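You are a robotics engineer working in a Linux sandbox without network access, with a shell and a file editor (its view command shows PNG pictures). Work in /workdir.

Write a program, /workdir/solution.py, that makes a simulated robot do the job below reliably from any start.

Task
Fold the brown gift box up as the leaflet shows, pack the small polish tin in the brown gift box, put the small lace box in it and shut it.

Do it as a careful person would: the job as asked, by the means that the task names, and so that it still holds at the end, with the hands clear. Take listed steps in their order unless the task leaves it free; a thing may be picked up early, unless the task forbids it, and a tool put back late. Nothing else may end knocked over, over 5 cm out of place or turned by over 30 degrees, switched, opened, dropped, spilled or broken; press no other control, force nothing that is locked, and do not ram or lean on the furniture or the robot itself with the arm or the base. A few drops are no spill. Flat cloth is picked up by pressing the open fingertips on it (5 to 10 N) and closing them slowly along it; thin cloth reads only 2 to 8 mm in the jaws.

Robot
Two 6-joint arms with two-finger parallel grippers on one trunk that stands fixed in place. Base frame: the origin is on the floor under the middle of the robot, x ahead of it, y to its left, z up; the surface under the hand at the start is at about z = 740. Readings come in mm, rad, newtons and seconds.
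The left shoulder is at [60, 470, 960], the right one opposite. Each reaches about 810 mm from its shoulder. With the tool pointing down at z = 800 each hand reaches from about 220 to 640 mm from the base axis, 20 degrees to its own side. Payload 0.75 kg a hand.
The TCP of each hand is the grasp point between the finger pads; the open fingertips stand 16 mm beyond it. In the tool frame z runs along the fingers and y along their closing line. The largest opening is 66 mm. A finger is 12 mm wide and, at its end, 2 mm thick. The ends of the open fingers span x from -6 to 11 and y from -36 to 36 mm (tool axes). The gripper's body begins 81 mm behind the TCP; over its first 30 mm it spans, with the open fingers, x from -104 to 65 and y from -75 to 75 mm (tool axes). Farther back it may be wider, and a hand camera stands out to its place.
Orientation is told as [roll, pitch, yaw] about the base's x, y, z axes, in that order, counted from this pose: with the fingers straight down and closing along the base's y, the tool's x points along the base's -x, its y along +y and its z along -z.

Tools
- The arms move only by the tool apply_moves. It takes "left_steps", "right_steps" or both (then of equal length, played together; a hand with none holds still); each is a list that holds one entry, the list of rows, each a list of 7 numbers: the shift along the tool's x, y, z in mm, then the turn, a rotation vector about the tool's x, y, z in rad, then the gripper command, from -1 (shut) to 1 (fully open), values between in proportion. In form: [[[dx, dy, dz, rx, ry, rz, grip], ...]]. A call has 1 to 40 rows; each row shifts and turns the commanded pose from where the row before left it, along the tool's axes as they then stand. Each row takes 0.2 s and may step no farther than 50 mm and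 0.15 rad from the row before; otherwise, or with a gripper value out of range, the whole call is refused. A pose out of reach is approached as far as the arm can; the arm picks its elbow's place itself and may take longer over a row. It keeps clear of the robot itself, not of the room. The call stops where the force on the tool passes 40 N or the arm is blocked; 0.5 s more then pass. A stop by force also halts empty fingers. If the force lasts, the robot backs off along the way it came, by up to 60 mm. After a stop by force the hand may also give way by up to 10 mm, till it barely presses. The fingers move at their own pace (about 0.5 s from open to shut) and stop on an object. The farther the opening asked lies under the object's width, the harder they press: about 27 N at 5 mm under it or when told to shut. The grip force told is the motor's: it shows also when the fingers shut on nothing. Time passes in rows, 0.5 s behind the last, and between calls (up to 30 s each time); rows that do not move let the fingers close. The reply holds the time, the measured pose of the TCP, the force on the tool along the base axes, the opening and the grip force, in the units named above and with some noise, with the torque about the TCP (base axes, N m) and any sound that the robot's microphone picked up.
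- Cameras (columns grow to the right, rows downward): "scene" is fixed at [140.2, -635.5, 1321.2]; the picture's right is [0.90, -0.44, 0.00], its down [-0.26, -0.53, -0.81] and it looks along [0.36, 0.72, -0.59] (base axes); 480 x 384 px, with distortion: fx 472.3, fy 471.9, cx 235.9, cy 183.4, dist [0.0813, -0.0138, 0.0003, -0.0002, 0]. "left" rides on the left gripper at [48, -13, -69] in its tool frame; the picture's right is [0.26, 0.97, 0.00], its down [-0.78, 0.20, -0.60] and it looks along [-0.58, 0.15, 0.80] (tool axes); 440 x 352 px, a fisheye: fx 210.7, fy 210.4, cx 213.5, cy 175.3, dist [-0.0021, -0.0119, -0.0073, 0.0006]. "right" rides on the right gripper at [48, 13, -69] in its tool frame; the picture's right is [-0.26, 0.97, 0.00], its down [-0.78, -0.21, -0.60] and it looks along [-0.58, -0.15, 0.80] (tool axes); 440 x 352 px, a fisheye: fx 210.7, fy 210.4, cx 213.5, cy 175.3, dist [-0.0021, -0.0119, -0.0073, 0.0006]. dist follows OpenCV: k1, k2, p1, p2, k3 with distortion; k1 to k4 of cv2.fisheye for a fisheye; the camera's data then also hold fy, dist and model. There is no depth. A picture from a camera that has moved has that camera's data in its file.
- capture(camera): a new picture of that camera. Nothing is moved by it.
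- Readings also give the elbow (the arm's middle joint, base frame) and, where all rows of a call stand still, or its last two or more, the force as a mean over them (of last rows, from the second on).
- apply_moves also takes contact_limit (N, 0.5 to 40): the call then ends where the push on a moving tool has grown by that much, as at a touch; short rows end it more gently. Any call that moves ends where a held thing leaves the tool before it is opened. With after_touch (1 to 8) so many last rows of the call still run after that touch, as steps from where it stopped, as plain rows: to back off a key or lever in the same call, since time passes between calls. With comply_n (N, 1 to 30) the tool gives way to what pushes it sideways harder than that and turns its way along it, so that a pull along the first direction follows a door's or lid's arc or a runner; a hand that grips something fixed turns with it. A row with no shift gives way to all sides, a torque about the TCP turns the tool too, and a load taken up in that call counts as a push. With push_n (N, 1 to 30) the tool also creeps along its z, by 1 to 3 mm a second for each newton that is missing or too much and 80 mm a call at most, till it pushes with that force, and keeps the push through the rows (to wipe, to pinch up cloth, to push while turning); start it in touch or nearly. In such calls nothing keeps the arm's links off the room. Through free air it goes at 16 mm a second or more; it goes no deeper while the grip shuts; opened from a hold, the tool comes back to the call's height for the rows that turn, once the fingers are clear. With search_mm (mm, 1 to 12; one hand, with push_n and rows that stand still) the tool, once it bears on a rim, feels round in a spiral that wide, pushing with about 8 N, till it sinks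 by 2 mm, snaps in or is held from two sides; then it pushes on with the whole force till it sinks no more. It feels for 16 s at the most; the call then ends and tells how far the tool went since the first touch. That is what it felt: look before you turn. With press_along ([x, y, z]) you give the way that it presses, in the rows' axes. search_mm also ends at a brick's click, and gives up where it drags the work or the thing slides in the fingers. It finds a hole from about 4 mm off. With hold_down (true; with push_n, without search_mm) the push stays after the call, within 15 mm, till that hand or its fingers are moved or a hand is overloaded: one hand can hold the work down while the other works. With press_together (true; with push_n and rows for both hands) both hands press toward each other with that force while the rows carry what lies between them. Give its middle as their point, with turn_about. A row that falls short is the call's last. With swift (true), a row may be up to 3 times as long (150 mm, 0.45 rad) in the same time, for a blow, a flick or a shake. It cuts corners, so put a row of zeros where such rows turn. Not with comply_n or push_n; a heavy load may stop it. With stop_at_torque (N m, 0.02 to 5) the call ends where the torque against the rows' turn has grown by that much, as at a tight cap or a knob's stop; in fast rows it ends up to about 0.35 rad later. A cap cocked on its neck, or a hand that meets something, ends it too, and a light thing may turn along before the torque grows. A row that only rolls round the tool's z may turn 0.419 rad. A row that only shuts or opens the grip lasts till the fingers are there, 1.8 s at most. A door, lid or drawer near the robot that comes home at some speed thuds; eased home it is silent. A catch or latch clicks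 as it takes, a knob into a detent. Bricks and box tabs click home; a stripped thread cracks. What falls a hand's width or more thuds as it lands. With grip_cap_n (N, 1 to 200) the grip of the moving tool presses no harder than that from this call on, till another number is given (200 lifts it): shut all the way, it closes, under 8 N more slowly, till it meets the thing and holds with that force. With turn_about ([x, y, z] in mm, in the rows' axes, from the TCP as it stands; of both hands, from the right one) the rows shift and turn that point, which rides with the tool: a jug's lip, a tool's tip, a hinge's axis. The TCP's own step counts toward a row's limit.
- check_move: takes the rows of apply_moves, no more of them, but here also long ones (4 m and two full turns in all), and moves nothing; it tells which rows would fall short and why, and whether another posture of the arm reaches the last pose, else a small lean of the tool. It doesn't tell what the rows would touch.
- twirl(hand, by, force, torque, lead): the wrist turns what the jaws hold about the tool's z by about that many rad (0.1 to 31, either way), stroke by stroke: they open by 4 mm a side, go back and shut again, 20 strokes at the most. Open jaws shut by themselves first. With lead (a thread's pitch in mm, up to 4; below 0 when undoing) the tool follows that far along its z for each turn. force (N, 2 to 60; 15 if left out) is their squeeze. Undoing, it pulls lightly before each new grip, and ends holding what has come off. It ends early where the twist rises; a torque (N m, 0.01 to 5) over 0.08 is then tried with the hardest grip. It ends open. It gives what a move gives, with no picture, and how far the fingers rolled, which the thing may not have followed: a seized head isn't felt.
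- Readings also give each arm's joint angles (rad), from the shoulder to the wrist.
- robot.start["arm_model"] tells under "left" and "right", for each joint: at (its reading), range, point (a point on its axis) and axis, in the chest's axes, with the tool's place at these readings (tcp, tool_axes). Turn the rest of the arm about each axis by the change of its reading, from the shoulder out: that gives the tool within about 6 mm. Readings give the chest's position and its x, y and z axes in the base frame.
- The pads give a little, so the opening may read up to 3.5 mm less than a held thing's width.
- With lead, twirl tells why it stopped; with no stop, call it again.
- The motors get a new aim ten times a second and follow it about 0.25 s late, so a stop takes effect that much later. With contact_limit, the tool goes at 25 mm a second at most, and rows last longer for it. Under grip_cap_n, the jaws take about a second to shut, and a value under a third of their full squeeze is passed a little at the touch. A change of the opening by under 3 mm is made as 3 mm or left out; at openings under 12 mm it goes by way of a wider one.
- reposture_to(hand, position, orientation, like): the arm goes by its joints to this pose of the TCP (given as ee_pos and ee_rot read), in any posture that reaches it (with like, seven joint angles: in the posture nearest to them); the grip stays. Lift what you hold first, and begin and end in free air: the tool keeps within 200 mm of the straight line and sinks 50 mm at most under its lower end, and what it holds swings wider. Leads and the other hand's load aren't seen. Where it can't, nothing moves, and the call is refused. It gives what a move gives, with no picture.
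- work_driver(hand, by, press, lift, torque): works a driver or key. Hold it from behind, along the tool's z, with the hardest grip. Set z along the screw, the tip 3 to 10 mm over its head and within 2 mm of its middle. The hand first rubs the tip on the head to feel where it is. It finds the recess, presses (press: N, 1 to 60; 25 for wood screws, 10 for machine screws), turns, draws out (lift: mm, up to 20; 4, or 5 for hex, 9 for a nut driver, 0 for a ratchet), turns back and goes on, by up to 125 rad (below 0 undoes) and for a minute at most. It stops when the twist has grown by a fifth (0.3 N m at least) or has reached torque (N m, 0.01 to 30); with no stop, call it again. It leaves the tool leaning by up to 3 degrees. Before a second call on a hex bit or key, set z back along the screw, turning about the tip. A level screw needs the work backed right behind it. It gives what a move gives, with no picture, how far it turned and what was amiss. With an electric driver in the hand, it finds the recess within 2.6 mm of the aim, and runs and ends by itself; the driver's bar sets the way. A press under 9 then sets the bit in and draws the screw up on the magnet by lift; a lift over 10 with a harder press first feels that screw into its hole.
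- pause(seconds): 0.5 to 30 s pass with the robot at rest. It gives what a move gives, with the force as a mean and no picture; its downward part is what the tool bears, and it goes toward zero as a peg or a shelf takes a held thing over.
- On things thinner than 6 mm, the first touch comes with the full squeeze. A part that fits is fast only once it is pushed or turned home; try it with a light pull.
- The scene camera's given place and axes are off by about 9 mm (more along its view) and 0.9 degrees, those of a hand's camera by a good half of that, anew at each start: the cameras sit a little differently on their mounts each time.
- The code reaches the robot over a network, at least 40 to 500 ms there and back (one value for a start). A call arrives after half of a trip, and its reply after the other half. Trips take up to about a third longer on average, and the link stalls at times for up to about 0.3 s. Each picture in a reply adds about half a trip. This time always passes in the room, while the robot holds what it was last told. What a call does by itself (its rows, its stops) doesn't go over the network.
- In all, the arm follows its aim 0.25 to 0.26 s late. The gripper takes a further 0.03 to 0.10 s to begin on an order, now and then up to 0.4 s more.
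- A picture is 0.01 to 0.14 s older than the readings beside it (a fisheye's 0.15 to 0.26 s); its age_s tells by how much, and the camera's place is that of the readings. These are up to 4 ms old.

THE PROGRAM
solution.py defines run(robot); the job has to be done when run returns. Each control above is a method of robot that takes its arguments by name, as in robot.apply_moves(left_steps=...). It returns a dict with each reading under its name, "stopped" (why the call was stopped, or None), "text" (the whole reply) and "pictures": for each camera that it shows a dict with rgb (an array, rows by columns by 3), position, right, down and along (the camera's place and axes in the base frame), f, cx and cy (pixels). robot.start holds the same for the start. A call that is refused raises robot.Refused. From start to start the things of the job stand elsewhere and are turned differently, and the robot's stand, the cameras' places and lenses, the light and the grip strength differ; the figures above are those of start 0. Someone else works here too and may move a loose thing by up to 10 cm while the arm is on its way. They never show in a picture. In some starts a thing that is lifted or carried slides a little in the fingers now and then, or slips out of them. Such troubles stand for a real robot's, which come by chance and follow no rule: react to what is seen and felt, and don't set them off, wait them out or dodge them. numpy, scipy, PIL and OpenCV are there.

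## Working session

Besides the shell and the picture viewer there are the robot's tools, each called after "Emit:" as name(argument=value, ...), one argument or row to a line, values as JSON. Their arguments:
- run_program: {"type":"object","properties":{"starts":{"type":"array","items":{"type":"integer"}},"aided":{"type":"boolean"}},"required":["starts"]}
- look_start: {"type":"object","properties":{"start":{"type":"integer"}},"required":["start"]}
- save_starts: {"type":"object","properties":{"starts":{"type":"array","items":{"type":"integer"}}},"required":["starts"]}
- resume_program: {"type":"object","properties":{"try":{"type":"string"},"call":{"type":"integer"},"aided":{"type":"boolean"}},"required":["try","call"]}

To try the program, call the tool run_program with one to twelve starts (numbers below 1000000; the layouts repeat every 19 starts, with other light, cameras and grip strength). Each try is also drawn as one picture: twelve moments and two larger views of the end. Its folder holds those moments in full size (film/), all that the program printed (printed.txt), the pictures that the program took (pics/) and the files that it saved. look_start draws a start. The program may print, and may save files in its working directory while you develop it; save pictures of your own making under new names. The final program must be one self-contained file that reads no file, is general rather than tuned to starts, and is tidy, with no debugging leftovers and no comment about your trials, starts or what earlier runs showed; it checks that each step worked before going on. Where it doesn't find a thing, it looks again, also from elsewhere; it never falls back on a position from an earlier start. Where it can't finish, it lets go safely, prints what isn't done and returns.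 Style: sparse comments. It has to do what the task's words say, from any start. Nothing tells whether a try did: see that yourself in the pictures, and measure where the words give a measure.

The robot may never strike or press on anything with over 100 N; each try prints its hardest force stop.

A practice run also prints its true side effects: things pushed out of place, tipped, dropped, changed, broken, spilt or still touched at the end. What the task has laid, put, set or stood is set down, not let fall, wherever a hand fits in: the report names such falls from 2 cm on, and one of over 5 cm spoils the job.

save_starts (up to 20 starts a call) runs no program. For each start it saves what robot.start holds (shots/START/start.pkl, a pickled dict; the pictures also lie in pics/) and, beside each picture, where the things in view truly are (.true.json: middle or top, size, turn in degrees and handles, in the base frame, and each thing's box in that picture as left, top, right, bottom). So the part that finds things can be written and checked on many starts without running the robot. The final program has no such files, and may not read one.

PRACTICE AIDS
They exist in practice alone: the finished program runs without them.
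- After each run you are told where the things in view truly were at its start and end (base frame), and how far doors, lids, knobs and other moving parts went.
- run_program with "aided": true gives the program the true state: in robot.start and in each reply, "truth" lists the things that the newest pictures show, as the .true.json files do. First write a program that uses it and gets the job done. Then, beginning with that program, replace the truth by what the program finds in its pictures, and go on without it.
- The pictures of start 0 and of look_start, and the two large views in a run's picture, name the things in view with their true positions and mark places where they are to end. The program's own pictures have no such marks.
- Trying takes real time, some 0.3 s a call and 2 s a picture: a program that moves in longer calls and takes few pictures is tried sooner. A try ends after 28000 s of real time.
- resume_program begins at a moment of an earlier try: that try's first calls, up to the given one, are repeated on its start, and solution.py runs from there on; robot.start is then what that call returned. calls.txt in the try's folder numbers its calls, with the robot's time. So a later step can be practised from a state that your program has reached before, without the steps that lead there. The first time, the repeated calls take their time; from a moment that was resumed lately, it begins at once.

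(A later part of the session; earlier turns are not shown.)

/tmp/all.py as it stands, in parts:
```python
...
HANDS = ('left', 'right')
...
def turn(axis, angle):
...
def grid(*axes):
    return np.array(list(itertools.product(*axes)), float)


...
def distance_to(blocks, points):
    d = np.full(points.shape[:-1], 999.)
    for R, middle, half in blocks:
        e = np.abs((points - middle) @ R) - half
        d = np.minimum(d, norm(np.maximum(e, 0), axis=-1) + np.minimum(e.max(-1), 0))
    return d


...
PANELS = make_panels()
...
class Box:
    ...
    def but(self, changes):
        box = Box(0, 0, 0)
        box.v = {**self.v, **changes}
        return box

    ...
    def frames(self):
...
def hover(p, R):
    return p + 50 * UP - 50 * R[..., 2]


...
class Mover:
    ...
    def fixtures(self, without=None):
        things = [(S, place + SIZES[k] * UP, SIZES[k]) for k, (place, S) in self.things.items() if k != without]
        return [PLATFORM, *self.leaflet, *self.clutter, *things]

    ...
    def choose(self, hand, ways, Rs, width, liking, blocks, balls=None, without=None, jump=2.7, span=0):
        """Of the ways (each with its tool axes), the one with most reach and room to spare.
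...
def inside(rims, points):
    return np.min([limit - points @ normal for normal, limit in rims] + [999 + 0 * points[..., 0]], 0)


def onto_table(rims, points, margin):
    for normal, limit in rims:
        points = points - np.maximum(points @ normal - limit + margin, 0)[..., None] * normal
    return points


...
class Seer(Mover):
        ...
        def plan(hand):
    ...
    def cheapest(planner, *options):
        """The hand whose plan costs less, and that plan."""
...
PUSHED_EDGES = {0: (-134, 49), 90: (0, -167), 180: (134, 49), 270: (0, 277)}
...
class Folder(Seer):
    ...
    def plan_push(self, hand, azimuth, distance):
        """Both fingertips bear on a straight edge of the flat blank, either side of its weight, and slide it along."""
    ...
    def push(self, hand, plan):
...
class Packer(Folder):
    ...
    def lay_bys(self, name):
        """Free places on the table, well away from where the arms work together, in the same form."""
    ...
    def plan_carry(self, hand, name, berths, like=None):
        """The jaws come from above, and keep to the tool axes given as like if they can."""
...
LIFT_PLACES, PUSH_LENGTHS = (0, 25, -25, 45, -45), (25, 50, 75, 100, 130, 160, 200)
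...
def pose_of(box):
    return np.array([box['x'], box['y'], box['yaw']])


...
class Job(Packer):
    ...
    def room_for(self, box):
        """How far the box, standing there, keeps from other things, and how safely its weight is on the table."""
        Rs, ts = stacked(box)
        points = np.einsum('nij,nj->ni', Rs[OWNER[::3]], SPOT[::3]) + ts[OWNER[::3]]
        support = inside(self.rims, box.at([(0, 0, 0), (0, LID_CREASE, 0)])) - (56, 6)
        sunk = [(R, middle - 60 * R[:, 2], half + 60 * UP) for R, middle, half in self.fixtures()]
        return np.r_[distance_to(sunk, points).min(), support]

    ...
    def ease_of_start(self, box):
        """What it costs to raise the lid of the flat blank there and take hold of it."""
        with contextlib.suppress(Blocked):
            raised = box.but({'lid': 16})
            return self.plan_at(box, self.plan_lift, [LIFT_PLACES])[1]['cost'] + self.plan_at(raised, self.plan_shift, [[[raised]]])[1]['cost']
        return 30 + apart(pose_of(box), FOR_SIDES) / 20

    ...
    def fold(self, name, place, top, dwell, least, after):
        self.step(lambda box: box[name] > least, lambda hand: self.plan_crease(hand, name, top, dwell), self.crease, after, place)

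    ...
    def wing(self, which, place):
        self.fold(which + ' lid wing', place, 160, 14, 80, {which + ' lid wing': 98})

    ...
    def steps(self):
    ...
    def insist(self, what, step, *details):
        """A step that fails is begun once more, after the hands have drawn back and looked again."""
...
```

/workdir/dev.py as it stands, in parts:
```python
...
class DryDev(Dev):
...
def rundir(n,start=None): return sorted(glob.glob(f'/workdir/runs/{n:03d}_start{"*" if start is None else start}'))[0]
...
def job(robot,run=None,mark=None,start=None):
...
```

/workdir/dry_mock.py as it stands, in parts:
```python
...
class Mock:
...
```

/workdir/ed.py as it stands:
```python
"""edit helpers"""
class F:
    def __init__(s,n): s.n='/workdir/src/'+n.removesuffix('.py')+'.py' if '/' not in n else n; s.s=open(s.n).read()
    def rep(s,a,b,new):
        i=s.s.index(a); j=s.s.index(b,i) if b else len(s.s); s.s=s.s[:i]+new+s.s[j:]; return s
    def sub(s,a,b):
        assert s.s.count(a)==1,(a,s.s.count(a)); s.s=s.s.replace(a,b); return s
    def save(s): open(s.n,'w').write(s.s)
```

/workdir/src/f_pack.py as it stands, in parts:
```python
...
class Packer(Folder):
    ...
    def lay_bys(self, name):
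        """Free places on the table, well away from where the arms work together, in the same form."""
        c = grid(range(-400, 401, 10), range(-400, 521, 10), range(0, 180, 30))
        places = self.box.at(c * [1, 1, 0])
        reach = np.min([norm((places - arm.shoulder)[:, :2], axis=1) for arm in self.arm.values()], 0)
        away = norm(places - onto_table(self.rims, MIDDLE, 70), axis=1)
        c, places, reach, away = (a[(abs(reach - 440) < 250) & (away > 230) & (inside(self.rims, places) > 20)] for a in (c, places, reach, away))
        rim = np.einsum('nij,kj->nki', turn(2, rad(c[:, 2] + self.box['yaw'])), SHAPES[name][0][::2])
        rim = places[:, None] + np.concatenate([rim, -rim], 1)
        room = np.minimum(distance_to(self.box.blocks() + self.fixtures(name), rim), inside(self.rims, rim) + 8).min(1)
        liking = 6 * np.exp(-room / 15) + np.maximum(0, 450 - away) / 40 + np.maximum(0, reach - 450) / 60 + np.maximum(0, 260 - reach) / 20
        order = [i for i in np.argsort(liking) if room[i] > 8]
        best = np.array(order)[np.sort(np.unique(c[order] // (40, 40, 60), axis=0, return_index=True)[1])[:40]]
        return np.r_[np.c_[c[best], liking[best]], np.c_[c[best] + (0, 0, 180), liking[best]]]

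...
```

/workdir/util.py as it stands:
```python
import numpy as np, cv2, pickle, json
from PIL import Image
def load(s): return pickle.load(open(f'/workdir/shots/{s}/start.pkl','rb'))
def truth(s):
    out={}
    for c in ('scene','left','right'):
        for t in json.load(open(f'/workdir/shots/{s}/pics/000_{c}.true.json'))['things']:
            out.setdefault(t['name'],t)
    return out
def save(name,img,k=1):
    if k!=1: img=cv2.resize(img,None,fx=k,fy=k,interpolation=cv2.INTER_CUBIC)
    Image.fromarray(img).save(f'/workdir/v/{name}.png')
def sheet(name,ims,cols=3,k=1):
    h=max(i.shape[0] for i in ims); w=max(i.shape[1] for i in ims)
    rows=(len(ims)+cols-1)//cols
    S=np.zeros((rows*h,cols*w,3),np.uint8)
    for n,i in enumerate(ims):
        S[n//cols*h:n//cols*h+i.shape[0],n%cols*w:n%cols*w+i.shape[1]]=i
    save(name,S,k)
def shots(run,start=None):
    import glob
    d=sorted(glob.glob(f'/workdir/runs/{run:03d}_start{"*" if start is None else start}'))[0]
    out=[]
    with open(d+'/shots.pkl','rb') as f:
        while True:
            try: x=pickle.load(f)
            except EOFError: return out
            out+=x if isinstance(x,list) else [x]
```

```bash
cd /workdir; for d in runs/065_start8 runs/066_start27 runs/066_start46 runs/067_start65 runs/067_start84 runs/072_start122 runs/067_start73 runs/067_start92; do echo "== $d"; grep -v " fit \|locate\|calibrated\| table \|gripped\|set down\|spot\| held\| touch" $d/log.txt | awk '/right side/{exit} 1' | cut -d' ' -f2- | sed -E 's/ [LR]e\[[^]]*\]//g; s/ +/ /g' | cut -c1-110 | tr '\n' ';' | cut -c1-1100; echo; done; cat plot.py; cat t2.py | head -20
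```

```text
== runs/065_start8
finding the things call 0 t=0 cpu=1;scene [ 554. -514. 746.] [-304, 225] 10 | ;making room call 58 t=0 cpu=167;tin right 9.2 [-90. 320. 150. 24.] | ;TROUBLE the tin is not where it was | ;lace box right 20.0 [-200. -180. 270. 40.] | ;raising the lid call 110 t=0 cpu=173;ease 10.1 | ;push right [ 496. -134.] 5.9 | ;down | ;TROUBLE stopped in row 6 (right hand): the force on the tool passed its limit at 40 N (the readings are from a;ease 9.8 | ;push right [ 497. -133.] 5.9 | ;down | ;TROUBLE stopped in row 5 (right hand): the force on the tool passed its limit at 40 N (the readings are from a;ease 9.9 | ;push right [ 497. -133.] 5.9 | ;down | ;TROUBLE stopped in row 6 (right hand): the force on the tool passed its limit at 40 N (the readings are from a;ease 9.9 | ;push right [ 497. -134.] 5.9 | ;down | ;TROUBLE stopped in row 9 (right hand): the force on the tool passed its limit at 40 N (the readings are from a;do lift_lid right 5.6 | ;TROUBLE stopped in row 5 (right hand): the force on the tool passed its limit at 46 N (the readings are from a;do lift_lid right 5.4 | ;TROUBLE stopped

== runs/066_start27
finding the things call 0 t=0 cpu=1;scene [ 550. -514. 746.] [225, -305] 10 | ;making room call 46 t=0 cpu=91;tin right 9.2 [-90. 320. 150. 24.] | ;TROUBLE no clear way for the right hand | ;tin right 9.2 [-90. 320. 150. 24.] | ;lace box right 20.2 [-200. -160. 210. 40.] | ;raising the lid call 101 t=0 cpu=100;ease 41.0 | ;push right [ 497. -135.] 7.8 | ;down | Fr=33@105;pushed | x=497 y=-135;ease 5.4 | ;do lift_lid right 4.2 | ;TROUBLE stopped in row 6 (right hand): the force on the tool passed its limit at 40 N (the readings are from a;do lift_lid right 4.1 | ;top | lid=52 lf=10;folding up the left side call 153 t=0 cpu=125;search 1 [451.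 -81. 129.] 4.9 | ;shift right [451. -81. 129.] 2.5 | ;do crease right 1.9 | ;top | ls=143 lfe=-18 lbe=-18;

== runs/066_start46
finding the things call 0 t=0 cpu=1;INSIST the tin is nowhere to be seen | ;(most recent call last):; File "/tmp/all.py", line 2054, in insist; step(*details); ~~~~^^^^^^^^^^; File "/tmp/all.py", line 981, in get_bearings; ~~~~~~~~~~~^^^^^^^^^^^^^^^^^^^^^^^^^^^^^^^^^^^^^^^^^^; raise Trouble(f'the {name} is nowhere to be seen');the tin is nowhere to be seen;;handling of the above exception, another exception occurred:;;(most recent call last):; File "solution.py", line 6, in run; for step in j.steps(): j.insist(*step); ~~~~~~~~^^^^^^^; File "/tmp/all.py", line 2062, in insist; step(*details); ~~~~^^^^^^^^^^; File "/tmp/all.py", line 981, in get_bearings; ~~~~~~~~~~~^^^^^^^^^^^^^^^^^^^^^^^^^^^^^^^^^^^^^^^^^^; raise Trouble(f'the {name} is nowhere to be seen');the tin is nowhere to be seen;

== runs/067_start65
finding the things call 0 t=0 cpu=1;scene [ 554. -510. 746.] [-303, 226] 11 | ;making room call 38 t=157 cpu=60;tin right 9.6 [-90. 320. 330. -24.] | ;lace box right 18.7 [-200. -180. 270. 32.] | ;raising the lid call 81 t=0 cpu=66;ease 40.9 | ;push right [ 436. -253.] 9.4 | ;down | ;pushed | x=429 y=-250;ease 41.7 | ;push right [ 495. -175.] 10.0 | ;down | ;pushed | x=493 y=-180;ease 7.7 | ;push right [ 507. -157.] 7.5 | ;down | ;TROUBLE stopped in row 5 (right hand): the force on the tool passed its limit at 40 N (the readings are from a;ease 7.7 | ;push right [ 508. -157.] 7.5 | ;down | ;TROUBLE stopped in row 6 (right hand): the force on the tool passed its limit at 40 N (the readings are from a;do lift_lid right 6.5 | ;top | lid=50 lf=9;folding up the left side call 150 t=0 cpu=120;search 1 [450. -80. 129.] 5.0 | ;shift right [450. -80.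 129.] 2.9 | ;do crease right 1.9 | ;top | ls=142 lfe=-16 lbe=-16;

== runs/067_start84
finding the things call 0 t=0 cpu=1;scene [ 554. -514. 746.] [-303, 225] 11 | ;making room call 40 t=159 cpu=60;tin right 9.5 [-90. 320. 90. -24.] | ;lace box right 20.2 [-200. -160. 210. 40.] | ;raising the lid call 85 t=0 cpu=66;ease 40.9 | ;push right [ 478. -158.] 9.7 | ;down | Fr=34@89;pushed | x=476 y=-158;ease 6.5 | ;do lift_lid right 5.4 | ;top | y=-152 lid=51 lf=10;folding up the left side call 113 t=0 cpu=91;search 1 [448. -83. 129.] 4.9 | ;shift right [448. -83. 129.] 2.7 | ;do crease right 1.9 | ;top | x=439 z=-0 roll=-0 ls=143 lfe=-17 lbe=-17;

== runs/072_start122
finding the things call 0 t=0 cpu=1;scene [ 550. -519. 746.] [-303, 226] 10 | ;making room call 40 t=0 cpu=55;tin right 9.3 [-100. 320. 150. 24.] | ;lace box right 18.5 [-200. -170. 270. 32.] | ;raising the lid call 82 t=0 cpu=60;ease 41.0 | ;INSIST neither hand gets there | ;ease 41.0 | ;(most recent call last):; File "/tmp/all.py", line 2025, in start_lid; self.step(lambda box: box['lid'] > 12, self.plan_lift, self.lift_lid, {'lid': 16}, None, [LIFT_PLACES]); ~~~~~~~~~^^^^^^^^^^^^^^^^^^^^^^^^^^^^^^^^^^^^^^^^^^^^^^^^^^^^^^^^^^^^^^^^^^^^^^^^^^^^^^^^^^^^^^^^^^^^^^; File "/tmp/all.py", line 2018, in step; self.attempt(*how, anew=count > 0); ~~~~~~~~~~~~^^^^^^^^^^^^^^^^^^^^^^; File "/tmp/all.py", line 2010, in attempt; hand, plan = self.cheapest(planner, *options); ~~~~~~~~~~~~~^^^^^^^^^^^^^^^^^^^; File "/tmp/all.py", line 1032, in cheapest; raise Blocked('neither hand gets there');neither hand gets there;;handling of the above exception, another exception occurred:;;(most recent call last):; File "/tmp/all.py", line 2025, in start_lid; self.step(lambda box: box['lid'] > 12, self.plan_l

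== runs/067_start73
finding the things call 0 t=0 cpu=1;scene [ 642. -383. 746.] [-253, 185] 10 | ;making room call 38 t=160 cpu=59;tin right 3.0 [-200. 230. 120. -8.] | ;lace box right 13.7 [-280. 250. 330. 40.] | ;TROUBLE the box is not where it was | ;lace box right 13.4 [-280. 250. 330. 40.] | ;TROUBLE the lace box does not stay put | ;lace box right 13.2 [-280. 210. 120. -32.] | ;TROUBLE the box is not where it was | ;lace box right 13.4 [-280. 250. 330. 40.] | ;raising the lid call 174 t=0 cpu=76;ease 39.8 | ;push right [ 523. -160.] 15.8 | ;down | ;TROUBLE stopped in row 6 (right hand): the force on the tool passed its limit at 40 N (the readings are from a;ease 39.8 | ;push right [ 523. -159.] 15.4 | ;down | ;pushed | x=526 y=-144 yaw=126;ease 9.1 | ;push right [442. -40.] 8.0 | ;down | ;pushed | x=458 y=-44 yaw=123;ease 32.3 | ;push right [491. -16.] 5.8 | ;down | ;pushed | x=500 y=-10;do lift_lid right 1.3 | ;top | lid=51 lf=7;folding up the left side call 243 t=0 cpu=129;search 1 [435. -25. 135.] 2.9 | ;shift right [435. -25. 135.] 2.3 | ;do crease right 1.8 | ;top | ls=143 lfe=-16 lbe=-16;

== runs/067_start92
finding the things call 0 t=0 cpu=1;scene [ 638. -383. 746.] [-253, 184] 10 | ;making room call 38 t=155 cpu=59;tin right 3.2 [-200. 230. 120. -8.] | ;lace box right 14.2 [-280. 250. 330. 40.] | ;TROUBLE the box is not where it was | ;lace box right 13.7 [-280. 250. 330. 40.] | ;TROUBLE the box is not where it was | ;lace box right 13.6 [-280. 250. 330. 40.] | ;TROUBLE the lace box does not stay put | ;lace box right 13.6 [-280. 250. 330. 40.] | ;raising the lid call 166 t=0 cpu=77;ease 39.8 | ;push right [ 523. -160.] 15.5 | ;down | ;pushed | x=528 y=-141 yaw=126;ease 8.7 | ;push right [ 561. -113.] 5.8 | ;down | ;pushed | x=571 y=-102;ease 4.5 | ;do lift_lid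 right 3.0 | ;top | y=-94 lid=52 lf=8;folding up the left side call 205 t=0 cpu=102;search 1 [432. -27. 135.] 3.3 | ;shift right [432. -27. 135.] 2.3 | ;do crease right 1.8 | ;top | ls=141 lfe=-13 lbe=-13;do crease right 1.5 | ;top | ls=139;

from t2 import *
from util import sheet,save
def px(p): return np.int32(np.round(np.stack([(600-p[...,1])*.45,(950-p[...,0])*.45],-1)))
def plot(j,title='',extra=()):
    im=np.full((430,590,3),255,np.uint8)
    P=grid(range(0,950,4),range(-700,600,4),[740])
    for u in px(P[inside(j.rims,P)>0]): im[max(u[1]-1,0):u[1]+1,max(u[0]-1,0):u[0]+1]=(235,215,190)
    for R,m,h in j.fixtures():
        c=grid((-1,1),(-1,1),(-1,1))*h@R.T+m; cv2.polylines(im,[cv2.convexHull(px(c))],True,(90,90,90),1)
    for k,(R,t) in j.box.frames().items(): cv2.polylines(im,[px(PANELS[k][3]@R.T+t)],True,(200,0,0) if k=='base' else (150,90,20),1)
    for a in j.arm.values(): cv2.circle(im,tuple(map(int,px(a.shoulder))),int(598*.45),(0,160,255),1); cv2.circle(im,tuple(map(int,px(a.shoulder))),4,(0,0,0),-1)
    for b in extra:
        for u in px(np.reshape(b,(-1,3))): cv2.circle(im,tuple(map(int,u)),2,(0,150,0),-1)
    cv2.putText(im,title,(3,14),0,.5,(0,0,0),1); return im
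if __name__=='__main__':
    ims=[]
    for n in (8,16):
        j=mk(n); places=FLOOR_PLAN[::2,::2].reshape(-1,3)
        room=np.minimum(distance_to(j.box.blocks()+j.fixtures('tin'),places),inside(j.rims,places))
        ims.append(plot(j,str(n),[places[(room>38)&(norm(places-j.arm['right'].shoulder,axis=1)<640)]]))
    sheet('a',ims,2,1)
import os; os.environ['DRY']='1'
from dev import *
d,n=pickle.loads(pickle.load(open(rundir(72,122)+'/marks.pkl','rb'))['raising the lid'])
j=DryDev.__new__(DryDev); j.__dict__.update(d)
print(j.room_for(j.box), j.rims, pose_of(j.box))
for az in PUSHED_EDGES:
  for h in HANDS:
    o=[]
    for dist in PUSH_LENGTHS:
        try:
            p=j.plan_push(h,az,dist); th=j.box.but(p['after']); o.append(f"{dist}:c{p['cost']:.0f} r{j.room_for(th).round()}")
        except Blocked: o.append('-')
    print(az,h,*o)
```

```bash
cd /workdir; cat > plot.py <<'EOF'
import os; os.environ['DRY']='1'
from dev import *
from util import sheet,save
def state(run,start,mark):
    M=pickle.load(open(rundir(run,start)+'/marks.pkl','rb')); d,n=pickle.loads(M[[k for k in M if mark in k][0]])
    j=DryDev.__new__(DryDev); j.clicks=0; j.random=np.random.default_rng(0); j.__dict__.update(d); j.note=lambda *a,**k:print(*a); return j
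def px(p): return np.int32(np.round(np.stack([(600-p[...,1])*.45,(950-p[...,0])*.45],-1)))
def plot(j,title='',extra=(),boxes=()):
    im=np.full((430,590,3),255,np.uint8)
    P=grid(range(0,950,4),range(-700,600,4),[740])
    for u in px(P[inside(j.rims,P)>0]): im[max(u[1]-1,0):u[1]+1,max(u[0]-1,0):u[0]+1]=(235,215,190)
    for R,m,h in j.fixtures():
        c=grid((-1,1),(-1,1),(-1,1))*h@R.T+m; cv2.polylines(im,[cv2.convexHull(px(c))],True,(90,90,90),1)
    for b in boxes:
        for k,(R,t) in b.frames().items(): cv2.polylines(im,[px(PANELS[k][3]@R.T+t)],True,(0,160,0),1)
    for k,(R,t) in j.box.frames().items(): cv2.polylines(im,[px(PANELS[k][3]@R.T+t)],True,(200,0,0) if k=='base' else (150,90,20),1)
    for a in j.arm.values(): cv2.circle(im,tuple(map(int,px(a.shoulder))),int(598*.45),(0,160,255),1); cv2.circle(im,tuple(map(int,px(a.shoulder))),4,(0,0,0),-1)
    for b in extra:
        for u in px(np.reshape(b,(-1,3))): cv2.circle(im,tuple(map(int,u)),2,(0,150,0),-1)
    cv2.putText(im,title,(3,14),0,.5,(0,0,0),1); return im
if __name__=='__main__':
    sheet('a',[plot(state(*a),str(a)) for a in ((72,122,'making room'),(72,122,'raising the lid'),(72,130,'making room'),(72,130,'raising the lid'))],2,1)
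EOF
python3 plot.py; cat > t2.py <<'EOF'
from plot import *
j=state(72,122,'raising the lid')
print(j.room_for(j.box), j.rims, pose_of(j.box))
for az in PUSHED_EDGES:
  for h in HANDS:
    o=[]
    for dist in PUSH_LENGTHS:
        try:
            p=j.plan_push(h,az,dist); th=j.box.but(p['after']); o.append(f"{dist}:c{p['cost']:.0f} r{j.room_for(th).round()}")
        except Blocked: o.append('-')
    print(az,h,*o)
EOF
python3 t2.py
```

```text
[  9.  103.9 169.6] [(array([-0.7,  0.7,  0. ]), np.float64(-303.22219950699423)), (array([-0.7, -0.7,  0. ]), np.float64(225.54840320113306))] [ 416.9 -238.   142.9]
0 left - - - - - - -
0 right 25:c0 r[-11.  79. 145.] 50:c0 r[-31.  54. 120.] 75:c0 r[-51.  30.  95.] 100:c0 r[-71.   5.  71.] 130:c0 r[-95. -25.  41.] 160:c0 r[-101.  -55.   11.] 200:c0 r[-101.  -94.  -28.]
90 left - - - - - - -
90 right 25:c1 r[ -6. 107. 173.] 50:c1 r[-21. 111. 176.] 75:c1 r[-36. 114. 158.] 100:c1 r[-51. 118. 134.] 130:c1 r[-69. 122. 104.] 160:c1 r[-88. 126.  74.] 200:c1 r[-101.   98.   35.]
180 left - - - - - - -
180 right 25:c0 r[ 17. 129. 194.] 50:c0 r[ -6. 153. 219.] 75:c0 r[-19. 178. 243.] 100:c0 r[-20. 203. 247.] 130:c0 r[-20. 233. 251.] 160:c0 r[-19. 262. 255.] 200:c0 r[-48. 302. 260.]
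270 left - - - - - - -
270 right - - - - - - -
```

View /workdir/v/a.png

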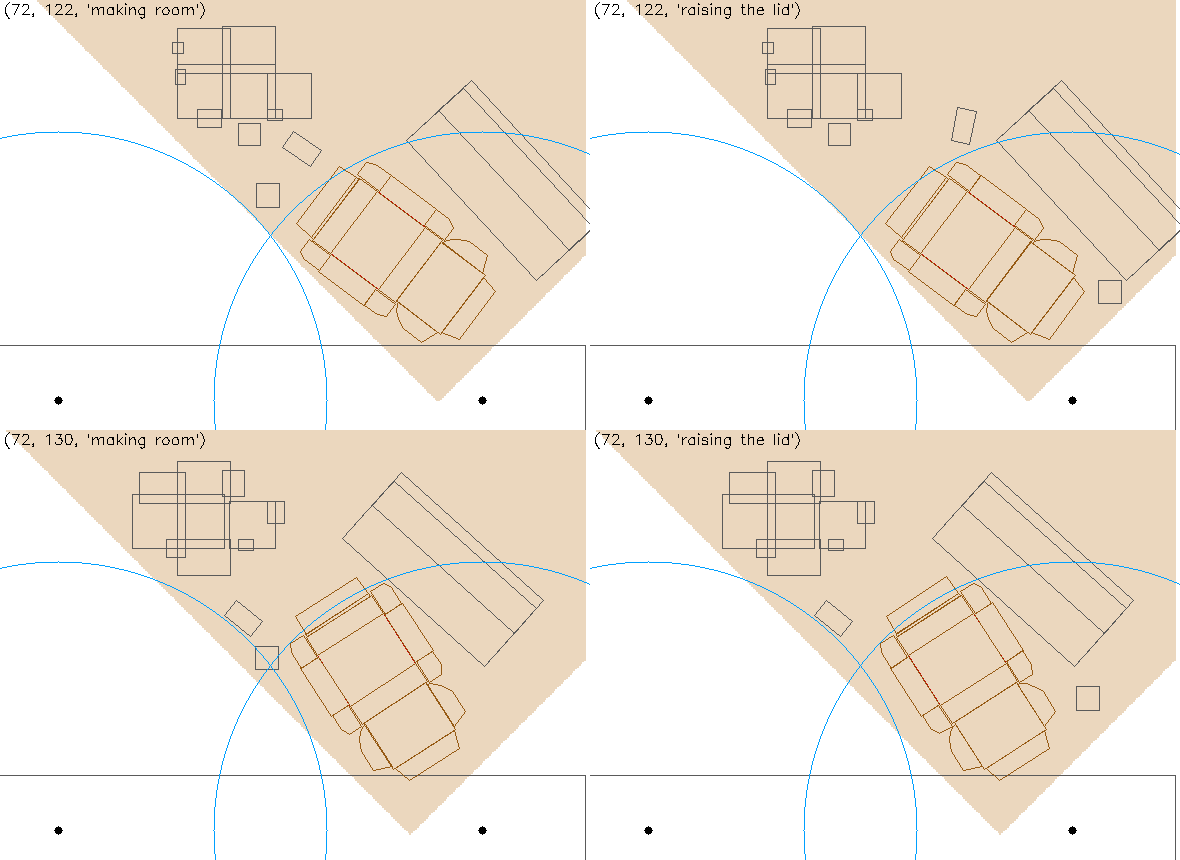

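```bash
cd /workdir; python3 - <<'EOF'
from ed import F
f=F('e_fold')
f.sub("SHUT_HEIGHT = 49.","SHUT_HEIGHT = 51.5")
f.sub("p + 19 * UP, plan['R']","p + 16.5 * UP, plan['R']")
f.rep("    def plan_push(","    def push(",'''    def plan_push(self, hand, azimuth, distance):
        """The fingertips bear on a straight edge of the flat blank, in line with its weight; spread ones steer it best."""
        axes = self.box.axes() @ turn(2, rad(azimuth))
        c = np.r_[grid([0], range(-40, 41, 10), (0, 180), (WIDE, 44)), grid(range(0, 360, 30), (20, 30, 40), range(0, 360, 90), [0])]
        Rs = axes @ aim(c[:, 0], c[:, 1], 0, c[:, 2])
        ahead, low = axes[:, 0], 5 * abs(Rs[:, 2, :1]) + 2 * abs(Rs[:, 2, 1:2])
        p = self.box.at([*PUSHED_EDGES[azimuth], 0]) - 5 * ahead + low * UP
        ways = np.stack([hover(p - 12 * ahead, Rs), p - 12 * ahead + 15 * UP, p - 12 * ahead, p + distance / 2 * ahead,
                         p + distance * ahead, hover(p + (distance - 8) * ahead, Rs)], 1)
        liking = abs(c[:, 1]) / 30 + (WIDE - c[:, 3]) / 60
        i, cost = self.choose(hand, ways, Rs, c[:, 3:], liking, [], jump=1, span=SPAN + 15)
        x, y, _ = self.box.at([0, 0, 0]) + distance * ahead
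        return dict(way=ways[i], R=Rs[i], width=c[i, 3], ahead=ahead, after={'x': x, 'y': y}, cost=cost)

''').save()
f=F('g_job')
f.sub("""    def wing(self, which, place):
        self.fold(which + ' lid wing', place, 160, 14, 80,""","""    def wing(self, which, place, top):
        self.fold(which + ' lid wing', place, top, 14, 80,""")
f.sub("self.wing, 'right', FOR_FLAP)","self.wing, 'right', FOR_FLAP, 156)").sub("self.wing, 'left', FOR_LID)","self.wing, 'left', FOR_LID, 152)")
f.sub("> 178 - lower / 2","> 177.5 - lower / 2").save()
EOF
python3 t2.py; cat > t3.py <<'EOF'
from plot import *
for run,start in ((72,130),(67,73),(67,92),(72,122),(67,65)):
    j=state(run,start,'raising the lid' if start==130 else 'making room')
    M=onto_table(j.rims,MIDDLE,70)
    for name in WARES:
        o=[]
        for h in HANDS:
            try: p=j.plan_carry(h,name,j.lay_bys(name)); o.append((h,round(p['cost'],1),p['way'][-2].round(),p['berth'][3]))
            except Blocked: o.append((h,'-'))
        print(start,name,j.things[name][0],round(norm(j.things[name][0]-M)),M,*o)
EOF
python3 t3.py
for d in runs/067_start65 runs/067_start84 runs/067_start73 runs/067_start92; do echo "== $d";  awk '/left side/{f=1} f' $d/log.txt | grep " shift \| do \|TROUBLE\|INSIST\|^[0-9]* tin \|^[0-9]* lace" | cut -d' ' -f2- | sed -E 's/ [LR]e\[[^]]*\]//g; s/ +/ /g; s/\|.*//; s/^do //; s/right/r/; s/left/l/; s/\.[] ]/ /g' | cut -c1-60 | tr '\n' ';' | cut -c1-1000; echo; done
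```

```text
[  9.  103.9 169.6] [(array([-0.7,  0.7,  0. ]), np.float64(-303.22219950699423)), (array([-0.7, -0.7,  0. ]), np.float64(225.54840320113306))] [ 416.9 -238.   142.9]
0 left - - - - - - -
0 right 25:c0 r[-11.  79. 145.] 50:c0 r[-31.  54. 120.] 75:c0 r[-51.  30.  95.] 100:c0 r[-71.   5.  71.] 130:c0 r[-95. -25.  41.] 160:c0 r[-101.  -55.   11.] 200:c0 r[-101.  -94.  -28.]
90 left - - - - - - -
90 right 25:c1 r[ -6. 107. 173.] 50:c1 r[-21. 111. 176.] 75:c1 r[-36. 114. 158.] 100:c1 r[-51. 118. 134.] 130:c1 r[-69. 122. 104.] 160:c1 r[-88. 126.  74.] 200:c1 r[-101.   98.   35.]
180 left - - - - - - -
180 right 25:c0 r[ 17. 129. 194.] 50:c0 r[ -6. 153. 219.] 75:c0 r[-19. 178. 243.] 100:c0 r[-20. 203. 247.] 130:c0 r[-20. 233. 251.] 160:c0 r[-19. 262. 255.] 200:c0 r[-48. 302. 260.]
270 left - - - - - - -
270 right 25:c4 r[ 24. 100. 166.] 50:c4 r[ 24.  97. 163.] 75:c4 r[ 22.  94. 159.] 100:c4 r[ 20.  90. 156.] 130:c4 r[ 20.  86. 152.] 160:c4 r[  4.  82. 148.] 200:c4 r[-21.  76. 142.]
130 tin [ 354.2 -506.1  740. ] 482 [429.8 -29.8 740. ] ('left', '-') ('right', np.float64(0.3), array([ 356., -508.,  745.]), np.float64(0.0))
130 lace box [532.6  59.7 740. ] 136 [429.8 -29.8 740. ] ('left', '-') ('right', '-')
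73 tin [442.4   8.7 740. ] 40 [428.3 -28.3 740. ] ('left', '-') ('right', np.float64(3.0), array([ 355., -506.,  745.]), np.float64(-8.0))
73 lace box [529.4  60.7 740. ] 135 [428.3 -28.3 740. ] ('left', '-') ('right', np.float64(12.1), array([ 361., -515.,  745.]), np.float64(40.0))
92 tin [442.9   9.4 740. ] 40 [428.2 -28.2 740. ] ('left', '-') ('right', np.float64(3.2), array([ 356., -506.,  745.]), np.float64(-8.0))
92 lace box [530.9  62.4 740. ] 137 [428.2 -28.2 740. ] ('left', '-') ('right', np.float64(12.4), array([ 361., -514.,  745.]), np.float64(40.0))
122 tin [517.    5.9 740. ] 88 [463.9 -63.9 740. ] ('left', '-') ('right', np.float64(9.3), array([ 304., -554.,  745.]), np.float64(24.0))
122 lace box [620.  -70.1 740. ] 156 [463.9 -63.9 740. ] ('left', '-') ('right', np.float64(14.6), array([ 282., -550.,  745.]), np.float64(32.0))
65 tin [516.3   6.  740. ] 87 [463.5 -63.5 740. ] ('left', '-') ('right', np.float64(9.6), array([ 296., -548.,  745.]), np.float64(-24.0))
65 lace box [619.3 -70.  740. ] 156 [463.5 -63.5 740. ] ('left', '-') ('right', np.float64(14.3), array([ 304., -554.,  745.]), np.float64(32.0))
== runs/067_start65
shift r [450 -80 129  2.9 ;crease r 1.9 ;crease l 1.8 ;lace box r 11.2 [-220 310 300 32  ;fold_ear l 2.9 ;fold_ear r 1.3 ;shift r [ 477 -125 95  0.1 ;fold_ear r 2.0 ;shift r [482 -47 191  0.5 ;fold_ear r 1.7 ;crease l 1.2 ;shift r [ 412 -118 241  0.0 ;shift r [ 412 -118 241  0.0 ;shift r [ 412 -118 241  0.0 ;shift r [ 412 -118 241  0.0 ;shift r [ 412 -118 241  0.0 ;roll l 7.4 ;shift r [ 327 -203 311  0.0 ;crease r 2.3 ;crease l 2.2 ;crease l 1.9 ;shift r [ 317 -255 330  0.0 ;raise_back r 2.4 ;tin r 1.9 [-40 3 0 0  ;lace box r 1.4 [36 3 0 0  ;shift r [ 419 -131 344  0.0 ;shut l 2.4 ;latch r 1.3 ;

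== runs/067_start84
shift r [448 -83 129  2.7 ;crease r 1.9 ;crease l 1.7 ;lace box r 9.0 [-250 310 0 -24  ;fold_ear l 2.5 ;fold_ear r 1.4 ;shift r [ 477 -125 95  0.1 ;fold_ear r 2.0 ;shift r [483 -48 191  0.5 ;fold_ear r 1.0 ;crease l 1.2 ;shift r [ 427 -104 242  0.0 ;roll l 5.4 ;shift r [ 333 -198 312  0.0 ;crease r 2.4 ;crease l 2.1 ;crease l 2.1 ;shift r [ 321 -275 330  0.0 ;raise_back r 1.8 ;tin r 1.8 [-40 3 0 0  ;lace box r 1.1 [36 3 0 0  ;TROUBLE the lace box is not in the jaws ;lace box r 1.1 [36 3 0 0  ;shift r [ 378 -153 339  0.0 ;shut l 2.4 ;latch r 1.1 ;

== runs/067_start73
shift r [435 -25 135  2.3 ;crease r 1.8 ;crease l 1.7 ;fold_ear l 1.3 ;fold_ear r 1.0 ;shift r [442 -17 215  0.4 ;fold_ear l 1.7 ;shift r [442 -17 191  0.0 ;fold_ear r 1.0 ;crease l 1.1 ;shift r [430 -35 229  0.0 ;roll l 4.4 ;shift r [487 28 163  0.6 ;crease l 2.3 ;shift l [489 30 149  0.1 ;crease r 2.5 ;shift l [472 13 139  0.0 ;crease r 1.8 ;raise_back l 2.3 ;shift l [436 -35 126  0.1 ;tin r 2.6 [-40 3 180 0  ;shift l [431 -45 116  0.1 ;lace box r 2.3 [ 36 3 180 0  ;shift l [462 3 153  0.1 ;shut r 1.5 ;latch r 1.2 ;latch r 1.3 ;

== runs/067_start92
shift r [432 -27 135  2.3 ;crease r 1.8 ;crease r 1.5 ;crease l 1.9 ;fold_ear l 1.4 ;fold_ear r 1.2 ;shift r [445 -15 215  0.5 ;fold_ear l 1.5 ;shift r [442 -17 191  0.0 ;fold_ear r 0.9 ;crease l 1.2 ;shift r [435 -45 241  0.0 ;roll l 3.4 ;roll l 3.0 ;shift r [490 30 171  0.6 ;crease l 2.8 ;shift l [493 34 147  0.1 ;crease r 2.3 ;crease r 2.6 ;raise_back l 4.1 ;shift l [435 -24 123  0.0 ;tin r 2.3 [-40 3 180 0  ;shift l [420 -39 116  0.0 ;lace box r 2.5 [ 36 3 180 0  ;lace box l 2.3 [36 3 0 0  ;shift l [460 0 153  0.0 ;shut r 1.7 ;shut r 1.5 ;shut r 1.4 ;shut r 1.3 ;INSIST it did not take ;shut r 1.4 ;shut r 1.3 ;shut r 1.2 ;shut r 1.5 ;
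```

```bash
cd /workdir; cat > t3.py <<'EOF'
from plot import *
j=state(72,130,'raising the lid')
B=j.lay_bys('lace box'); print(len(B)); P=j.box.at(B[:,:3]*[1,1,0]); print(np.c_[P[:40,:2],B[:40,2:]].round(1).tolist()); print(j.things)
j2=state(67,92,'raising the lid'); print(j2.things)
sheet('a',[plot(j,'',[P]),plot(j2)],2,1)
for m in ('left side','right front ear'):
    j=state(72,130,m); print(m,j.things)
    for h in HANDS:
        try: p=j.plan_carry(h,'lace box',j.lay_bys('lace box')); print(h,round(p['cost'],1),p['way'][-2].round(),p['berth'][3])
        except Blocked: print(h,'-')
EOF
python3 t3.py
```

```text
80
[[468.6, -625.6, 0.0, 0.1], [474.1, -634.0, 0.0, 0.2], [482.5, -628.5, 0.0, 0.2], [438.5, -597.4, 0.0, 0.2], [477.0, -620.1, 0.0, 0.2], [468.6, -625.6, 150.0, 0.3], [438.5, -597.4, 150.0, 0.3], [463.2, -617.2, 60.0, 0.3], [474.1, -634.0, 150.0, 0.3], [433.1, -589.0, 60.0, 0.3], [474.1, -634.0, 60.0, 0.4], [482.5, -628.5, 60.0, 0.5], [482.5, -628.5, 150.0, 0.5], [455.3, -586.5, 0.0, 0.5], [477.0, -620.1, 60.0, 0.5], [477.0, -620.1, 150.0, 0.5], [402.4, -596.9, 0.0, 0.9], [408.4, -569.3, 90.0, 1.0], [416.8, -563.8, 120.0, 1.0], [455.3, -586.5, 60.0, 1.0], [455.3, -586.5, 150.0, 1.0], [418.7, -622.1, 0.0, 1.2], [391.6, -580.1, 60.0, 1.4], [433.5, -553.0, 30.0, 1.5], [397.0, -588.5, 150.0, 1.6], [383.2, -585.6, 30.0, 1.6], [397.0, -588.5, 60.0, 1.7], [425.2, -558.4, 30.0, 1.8], [433.5, -553.0, 60.0, 2.1], [433.5, -553.0, 150.0, 2.1], [440.5, -655.7, 0.0, 2.1], [532.3, -632.0, 30.0, 2.4], [391.6, -580.1, 120.0, 2.5], [418.7, -622.1, 150.0, 2.6], [418.7, -622.1, 60.0, 2.9], [510.6, -598.4, 0.0, 3.5], [382.2, -455.2, 30.0, 4.0], [415.7, -433.5, 90.0, 4.0], [393.5, -435.9, 90.0, 4.1], [532.3, -632.0, 60.0, 4.1]]
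{'lace box': (array([532.6,  59.7, 740. ]), array([[ 0.6, -0.8,  0. ],
       [ 0.8,  0.6,  0. ],
       [ 0. ,  0. ,  1. ]])), 'tin': (array([ 354.2, -506.1,  740. ]), array([[ 1., -0.,  0.],
       [ 0.,  1.,  0.],
       [ 0.,  0.,  1.]]))}
{'lace box': (array([ 311.9, -555.2,  740. ]), array([[ 0.1, -1. ,  0. ],
       [ 1. ,  0.1,  0. ],
       [ 0. ,  0. ,  1. ]])), 'tin': (array([ 357.5, -507.5,  740. ]), array([[ 1., -0.,  0.],
       [ 0.,  1.,  0.],
       [ 0.,  0.,  1.]]))}
left side {'lace box': (array([532.6,  59.7, 740. ]), array([[ 0.6, -0.8,  0. ],
       [ 0.8,  0.6,  0. ],
       [ 0. ,  0. ,  1. ]])), 'tin': (array([ 354.2, -506.1,  740. ]), array([[ 1., -0.,  0.],
       [ 0.,  1.,  0.],
       [ 0.,  0.,  1.]]))}
left -
right 13.9 [ 317. -404.  745.] 40.0
right front ear {'lace box': (array([532.6,  59.7, 740. ]), array([[ 0.6, -0.8,  0. ],
       [ 0.8,  0.6,  0. ],
       [ 0. ,  0. ,  1. ]])), 'tin': (array([ 354.2, -506.1,  740. ]), array([[ 1., -0.,  0.],
       [ 0.,  1.,  0.],
       [ 0.,  0.,  1.]]))}
left -
right -
```

View /workdir/v/a.png

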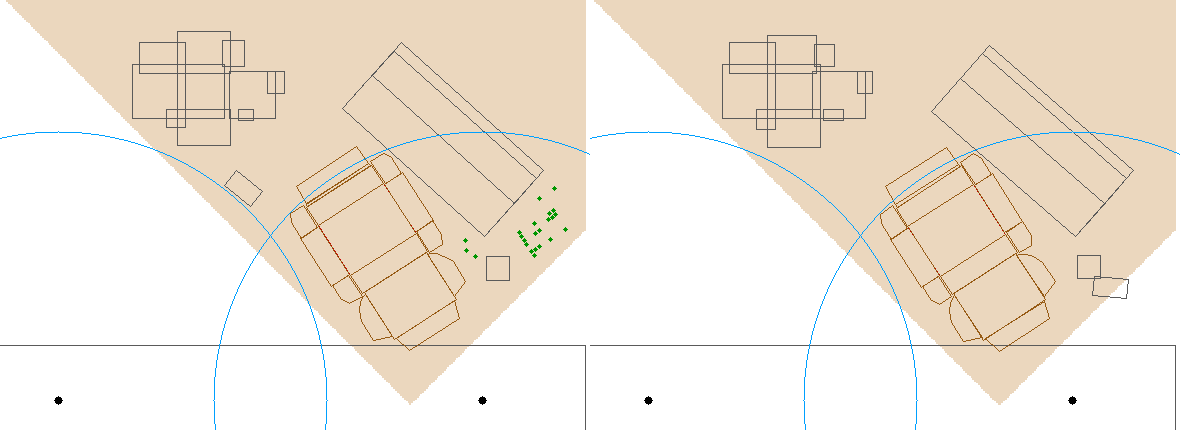

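```bash
cd /workdir; cat dry_mock.py; python3 - <<'EOF'
from ed import F
f=F('f_pack')
f.sub("""        order = [i for i in np.argsort(liking) if room[i] > 8]""","""        liking += np.maximum(0, 130 - distance_to(self.leaflet, places + 100 * UP)) / 12
        order = [i for i in np.argsort(liking) if room[i] > 8]""").save()
f=F('g_job')
f.sub("""                ('folding up the left side', self.side, 'left'),
                ('folding up the right side', self.side, 'right'),
                ('making more room', self.clear_space),""","""                ('making room for the sides', self.clear_space),
                ('folding up the left side', self.side, 'left'),
                ('folding up the right side', self.side, 'right'),
                ('making room for the ears', self.clear_space),""").save()
EOF
cat > t3.py <<'EOF'
from plot import *
for run,start in ((72,130),(67,73),(67,92),(72,122),(67,65),(67,84)):
    j=state(run,start,'making room')
    for name in WARES:
        try:
            h,p=j.cheapest(j.plan_carry,[name],[j.lay_bys(name)]); print(start,name,h,round(p['cost'],1),p['way'][-2].round(),p['berth'][3],round(inside(j.rims,p['way'][-2])))
            R=p['Rs'][-2]; j.things[name]=p['way'][-2]*[1,1,0]+TABLE*UP,turn(2,np.arctan2(-R[0,1],R[1,1]))
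        except Blocked: print(start,name,'-')
EOF
python3 t3.py
```

```text
from util import load
from dev import *
def held():
    f=sys._getframe()
    while f:
        if f.f_code.co_name=='roll': return 9
        if f.f_code.co_name=='carry': return WARES[f.f_locals['name']][0]-1
        f=f.f_back
    return 2
class Mock:
    def __init__(s,n): s.start=load(n); s.job=None; s.n=n
    def reply(s,**k):
        r=dict(s.start); r['text']='click'; r['stopped']=None
        for h,a in s.job.arm.items():
            p,R=a.pose(a.wanted); r[h+'_ee_pos']=p-R@TIP; r[h+'_ee_rot']=Rotation.from_matrix(R@DOWN).as_euler('xyz'); r[h+"_opening"]=a.width if a.width>0 else held()
        return r
    apply_moves=pause=reposture_to=reply
    def capture(s,**k): return dict(text='',stopped=None,pictures={})
130 tin right 3.8 [ 320. -507.  745.] -8.0 52
130 lace box right 19.7 [ 384. -477.  745.] 40.0 118
73 tin right 3.7 [ 327. -501.  745.] -8.0 62
73 lace box right 15.6 [ 368. -581.  745.] 40.0 34
92 tin right 3.8 [ 320. -505.  745.] -8.0 53
92 lace box right 18.6 [ 391. -578.  745.] 40.0 52
122 tin right 12.3 [ 264. -524.  745.] -24.0 42
122 lace box right 18.1 [ 336. -528.  745.] -32.0 90
65 tin right 12.6 [ 256. -518.  745.] -24.0 41
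65 lace box right 19.5 [ 678. -173.  745.] 32.0 299
84 tin right 12.6 [ 257. -518.  745.] -24.0 41
84 lace box right 20.1 [ 690. -193.  745.] 40.0 320
```

```bash
cd /workdir; sed -i 's|liking += np.maximum(0, 130 - distance_to(self.leaflet, places + 100 \* UP)) / 12|liking += np.maximum(0, 85 - distance_to(self.leaflet, places + 100 * UP)) / 10|; s|return_index=True)\[1\])\[:40\]\]|return_index=True)[1])[:60]]|' src/f_pack.py; time python3 t3.py
```

```text
130 tin right 3.1 [ 356. -507.  745.] -8.0 77
130 lace box right 16.8 [ 282. -484.  745.] 40.0 41
73 tin right 3.0 [ 355. -506.  745.] -8.0 78
73 lace box right 16.0 [ 397. -443.  745.] 40.0 152
92 tin right 3.2 [ 356. -506.  745.] -8.0 78
92 lace box right 16.6 [ 398. -442.  745.] 40.0 152
122 tin right 9.3 [ 304. -554.  745.] 24.0 49
122 lace box right 18.5 [ 679. -223.  745.] 32.0 335
65 tin right 9.6 [ 296. -548.  745.] -24.0 48
65 lace box right 18.7 [ 684. -215.  745.] 32.0 333
84 tin right 9.5 [ 297. -548.  745.] -24.0 48
84 lace box right 20.2 [ 673. -231.  745.] 40.0 336
real	0m13.246s
user	0m12.607s
sys	0m0.766s
```

```bash
cd /workdir; cat > dryfrom.py <<'EOF'
"""python3 dryfrom.py run start [mark]: kinematic dry run from a saved state"""
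import sys,os,time
os.environ['DRY']='1'
import dev; from dev import *
from dry_mock import Mock
run,start=int(sys.argv[1]),int(sys.argv[2]); mark=sys.argv[3] if len(sys.argv)>3 else 'making room'
os.makedirs(f'/tmp/dry{start}',exist_ok=True); os.chdir(f'/tmp/dry{start}'); t=time.time()
j=job(Mock(start%19),run,mark,start); names=[s[0] for s in j.steps()]
for step in j.steps()[names.index(mark):]: j.insist(*step)
print('dry ok',round(time.time()-t))
EOF
export OMP_NUM_THREADS=1; (timeout 560 python3 dryfrom.py 72 122 > /tmp/d122.txt 2>&1 &) ; timeout 560 python3 dryfrom.py 72 130 > /tmp/d130.txt 2>&1; sleep 5; for s in 122 130; do cat /tmp/d$s.txt | cut -d' ' -f2- | sed -E 's/ +/ /g; s/\|.*//; s/call [0-9]+ t=[0-9]+ //' | cut -c1-70 | tr '\n' ';'; echo; echo; done
```

```text
making room cpu=1;tin right 9.3 [-100. 320. 150. 24.] ;lace box right 18.5 [-200. -170. 270. 32.] ;raising the lid cpu=4;ease 41.0 ;

making room cpu=1;tin right 3.1 [-200. 230. 120. -8.] Le[ 0 0 -4] ;lace box right 16.8 [-140. 280. 150. 40.] ;raising the lid cpu=4;ease 39.9 ;the lid: neither hand gets there; once more;INSIST neither hand gets there ;ease 39.9 ;(most recent call last):; File "/tmp/all.py", line 2157, in insist; step(*details); ~~~~^^^^^^^^^^; File "/tmp/all.py", line 2050, in start_lid; self.step(lambda box: box['lid'] > 12, self.plan_lift, self.lift_lid,; ~~~~~~~~~^^^^^^^^^^^^^^^^^^^^^^^^^^^^^^^^^^^^^^^^^^^^^^^^^^^^^^^^^^^^; File "/tmp/all.py", line 2043, in step; self.attempt(*how, anew=count > 0); ~~~~~~~~~~~~^^^^^^^^^^^^^^^^^^^^^^; File "/tmp/all.py", line 2035, in attempt; hand, plan = self.cheapest(planner, *options); ~~~~~~~~~~~~~^^^^^^^^^^^^^^^^^^^; File "/tmp/all.py", line 1039, in cheapest; raise Blocked('neither hand gets there');neither hand gets there;;handling of the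 above exception, another exception occurred:;;(most recent call last):; File "/workdir/dryfrom.py", line 9, in <module>; for step in j.steps()[names.index(mark):]: j.insist(*step); ~~~~~~~~^^^^^^^; File "/tmp/all.py", line 2165, in insist; step(*details); ~~~~^^^^^^^^^^; File "/tmp/all.py", line 2050, in start_lid; self.step(lambda box: box['lid'] > 12, self.plan_lift, self.lift_lid,; ~~~~~~~~~^^^^^^^^^^^^^^^^^^^^^^^^^^^^^^^^^^^^^^^^^^^^^^^^^^^^^^^^^^^^; File "/tmp/all.py", line 2043, in step; self.attempt(*how, anew=count > 0); ~~~~~~~~~~~~^^^^^^^^^^^^^^^^^^^^^^; File "/tmp/all.py", line 2035, in attempt; hand, plan = self.cheapest(planner, *options); ~~~~~~~~~~~~~^^^^^^^^^^^^^^^^^^^; File "/tmp/all.py", line 1039, in cheapest; raise Blocked('neither hand gets there');neither hand gets there;
```

```bash
cd /workdir; cat > t2.py <<'EOF'
from plot import *
import time
for run,start in ((72,130),(72,122)):
  j=state(run,start,'raising the lid')
  if start==130: j.things['lace box']=np.array([397,-443,740.]),turn(2,0)
  print(j.room_for(j.box), pose_of(j.box))
  for az in PUSHED_EDGES:
    o=[]
    for dist in PUSH_LENGTHS:
        t=time.time()
        try:
            h,p=j.cheapest(j.plan_push,[az],[dist]); t1=time.time(); th=j.box.but(p['after']); r=j.room_for(th)
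            e=j.ease_of_start(th) if r.min()>-30 else 0
            o.append(f"{dist}{h[0]}:c{p['cost']:.1f} w{p['width']:.0f} r{r.min():.0f} e{e:.1f} ({t1-t:.2f},{time.time()-t1:.2f}s)")
        except Blocked: o.append('-')
    print(az,*o)
EOF
OMP_NUM_THREADS=1 python3 t2.py
```

```text
[ -8.9 152.5 178.6] [ 440.9 -214.7  122.9]
0 25r:c0.8 w66 r-22 e38.8 (0.04,0.01s) 50r:c0.8 w66 r-36 e0.0 (0.04,0.00s) 75r:c0.8 w66 r-50 e0.0 (0.04,0.00s) 100r:c0.8 w66 r-63 e0.0 (0.04,0.00s) 130r:c0.8 w66 r-80 e0.0 (0.04,0.00s) 160r:c0.8 w66 r-96 e0.0 (0.04,0.00s) 200r:c0.8 w66 r-103 e0.0 (0.04,0.00s)
90 25r:c1.1 w66 r-30 e40.5 (0.01,0.01s) 50r:c1.1 w66 r-51 e0.0 (0.01,0.00s) 75r:c1.1 w66 r-72 e0.0 (0.01,0.00s) 100r:c1.1 w66 r-93 e0.0 (0.01,0.00s) 130r:c1.1 w66 r-103 e0.0 (0.01,0.00s) 160r:c2.4 w0 r-103 e0.0 (0.01,0.00s) 200r:c2.4 w0 r-103 e0.0 (0.01,0.00s)
180 25r:c0.1 w66 r-13 e41.0 (0.04,0.01s) 50r:c0.1 w66 r-19 e42.1 (0.04,0.01s) 75r:c0.2 w66 r-20 e43.3 (0.04,0.04s) 100r:c0.2 w66 r-20 e44.4 (0.04,0.06s) 130r:c0.2 w66 r-19 e45.9 (0.04,0.11s) 160r:c0.2 w66 r-47 e0.0 (0.03,0.00s) 200r:c0.2 w66 r-49 e0.0 (0.03,0.00s)
270 - - - - - - -
[  9.  103.9 169.6] [ 416.9 -238.   142.9]
0 25r:c0.2 w66 r-11 e40.3 (0.04,0.06s) 50r:c0.2 w66 r-31 e0.0 (0.04,0.00s) 75r:c0.2 w66 r-51 e0.0 (0.04,0.00s) 100r:c0.2 w66 r-71 e0.0 (0.04,0.00s) 130r:c0.2 w66 r-95 e0.0 (0.04,0.00s) 160r:c0.2 w66 r-101 e0.0 (0.04,0.00s) 200r:c0.2 w66 r-101 e0.0 (0.04,0.00s)
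90 25r:c0.6 w66 r-6 e42.0 (0.02,0.05s) 50r:c0.6 w66 r-21 e43.1 (0.02,0.02s) 75r:c0.6 w66 r-36 e0.0 (0.02,0.00s) 100r:c0.6 w66 r-51 e0.0 (0.02,0.00s) 130r:c0.6 w66 r-69 e0.0 (0.02,0.00s) 160r:c0.6 w66 r-88 e0.0 (0.02,0.00s) 200r:c0.6 w66 r-101 e0.0 (0.01,0.00s)
180 25r:c0.2 w66 r17 e41.7 (0.04,0.05s) 50r:c0.2 w66 r-6 e42.5 (0.04,0.06s) 75r:c0.2 w66 r-19 e43.4 (0.03,0.05s) 100r:c0.2 w66 r-20 e44.4 (0.03,0.04s) 130r:c0.2 w66 r-20 e45.6 (0.04,0.05s) 160r:c0.2 w66 r-19 e46.9 (0.04,0.06s) 200r:c0.2 w66 r-48 e0.0 (0.04,0.00s)
270 25r:c4.0 w0 r24 e40.0 (0.01,0.09s) 50r:c4.0 w0 r24 e9.3 (0.01,0.20s) 75r:c4.0 w0 r22 e8.0 (0.01,0.25s) 100r:c4.0 w0 r20 e6.8 (0.01,0.29s) 130r:c4.0 w0 r20 e5.8 (0.00,0.30s) 160r:c4.0 w0 r4 e4.9 (0.01,0.35s) 200r:c4.0 w0 r-21 e3.7 (0.01,0.43s)
```

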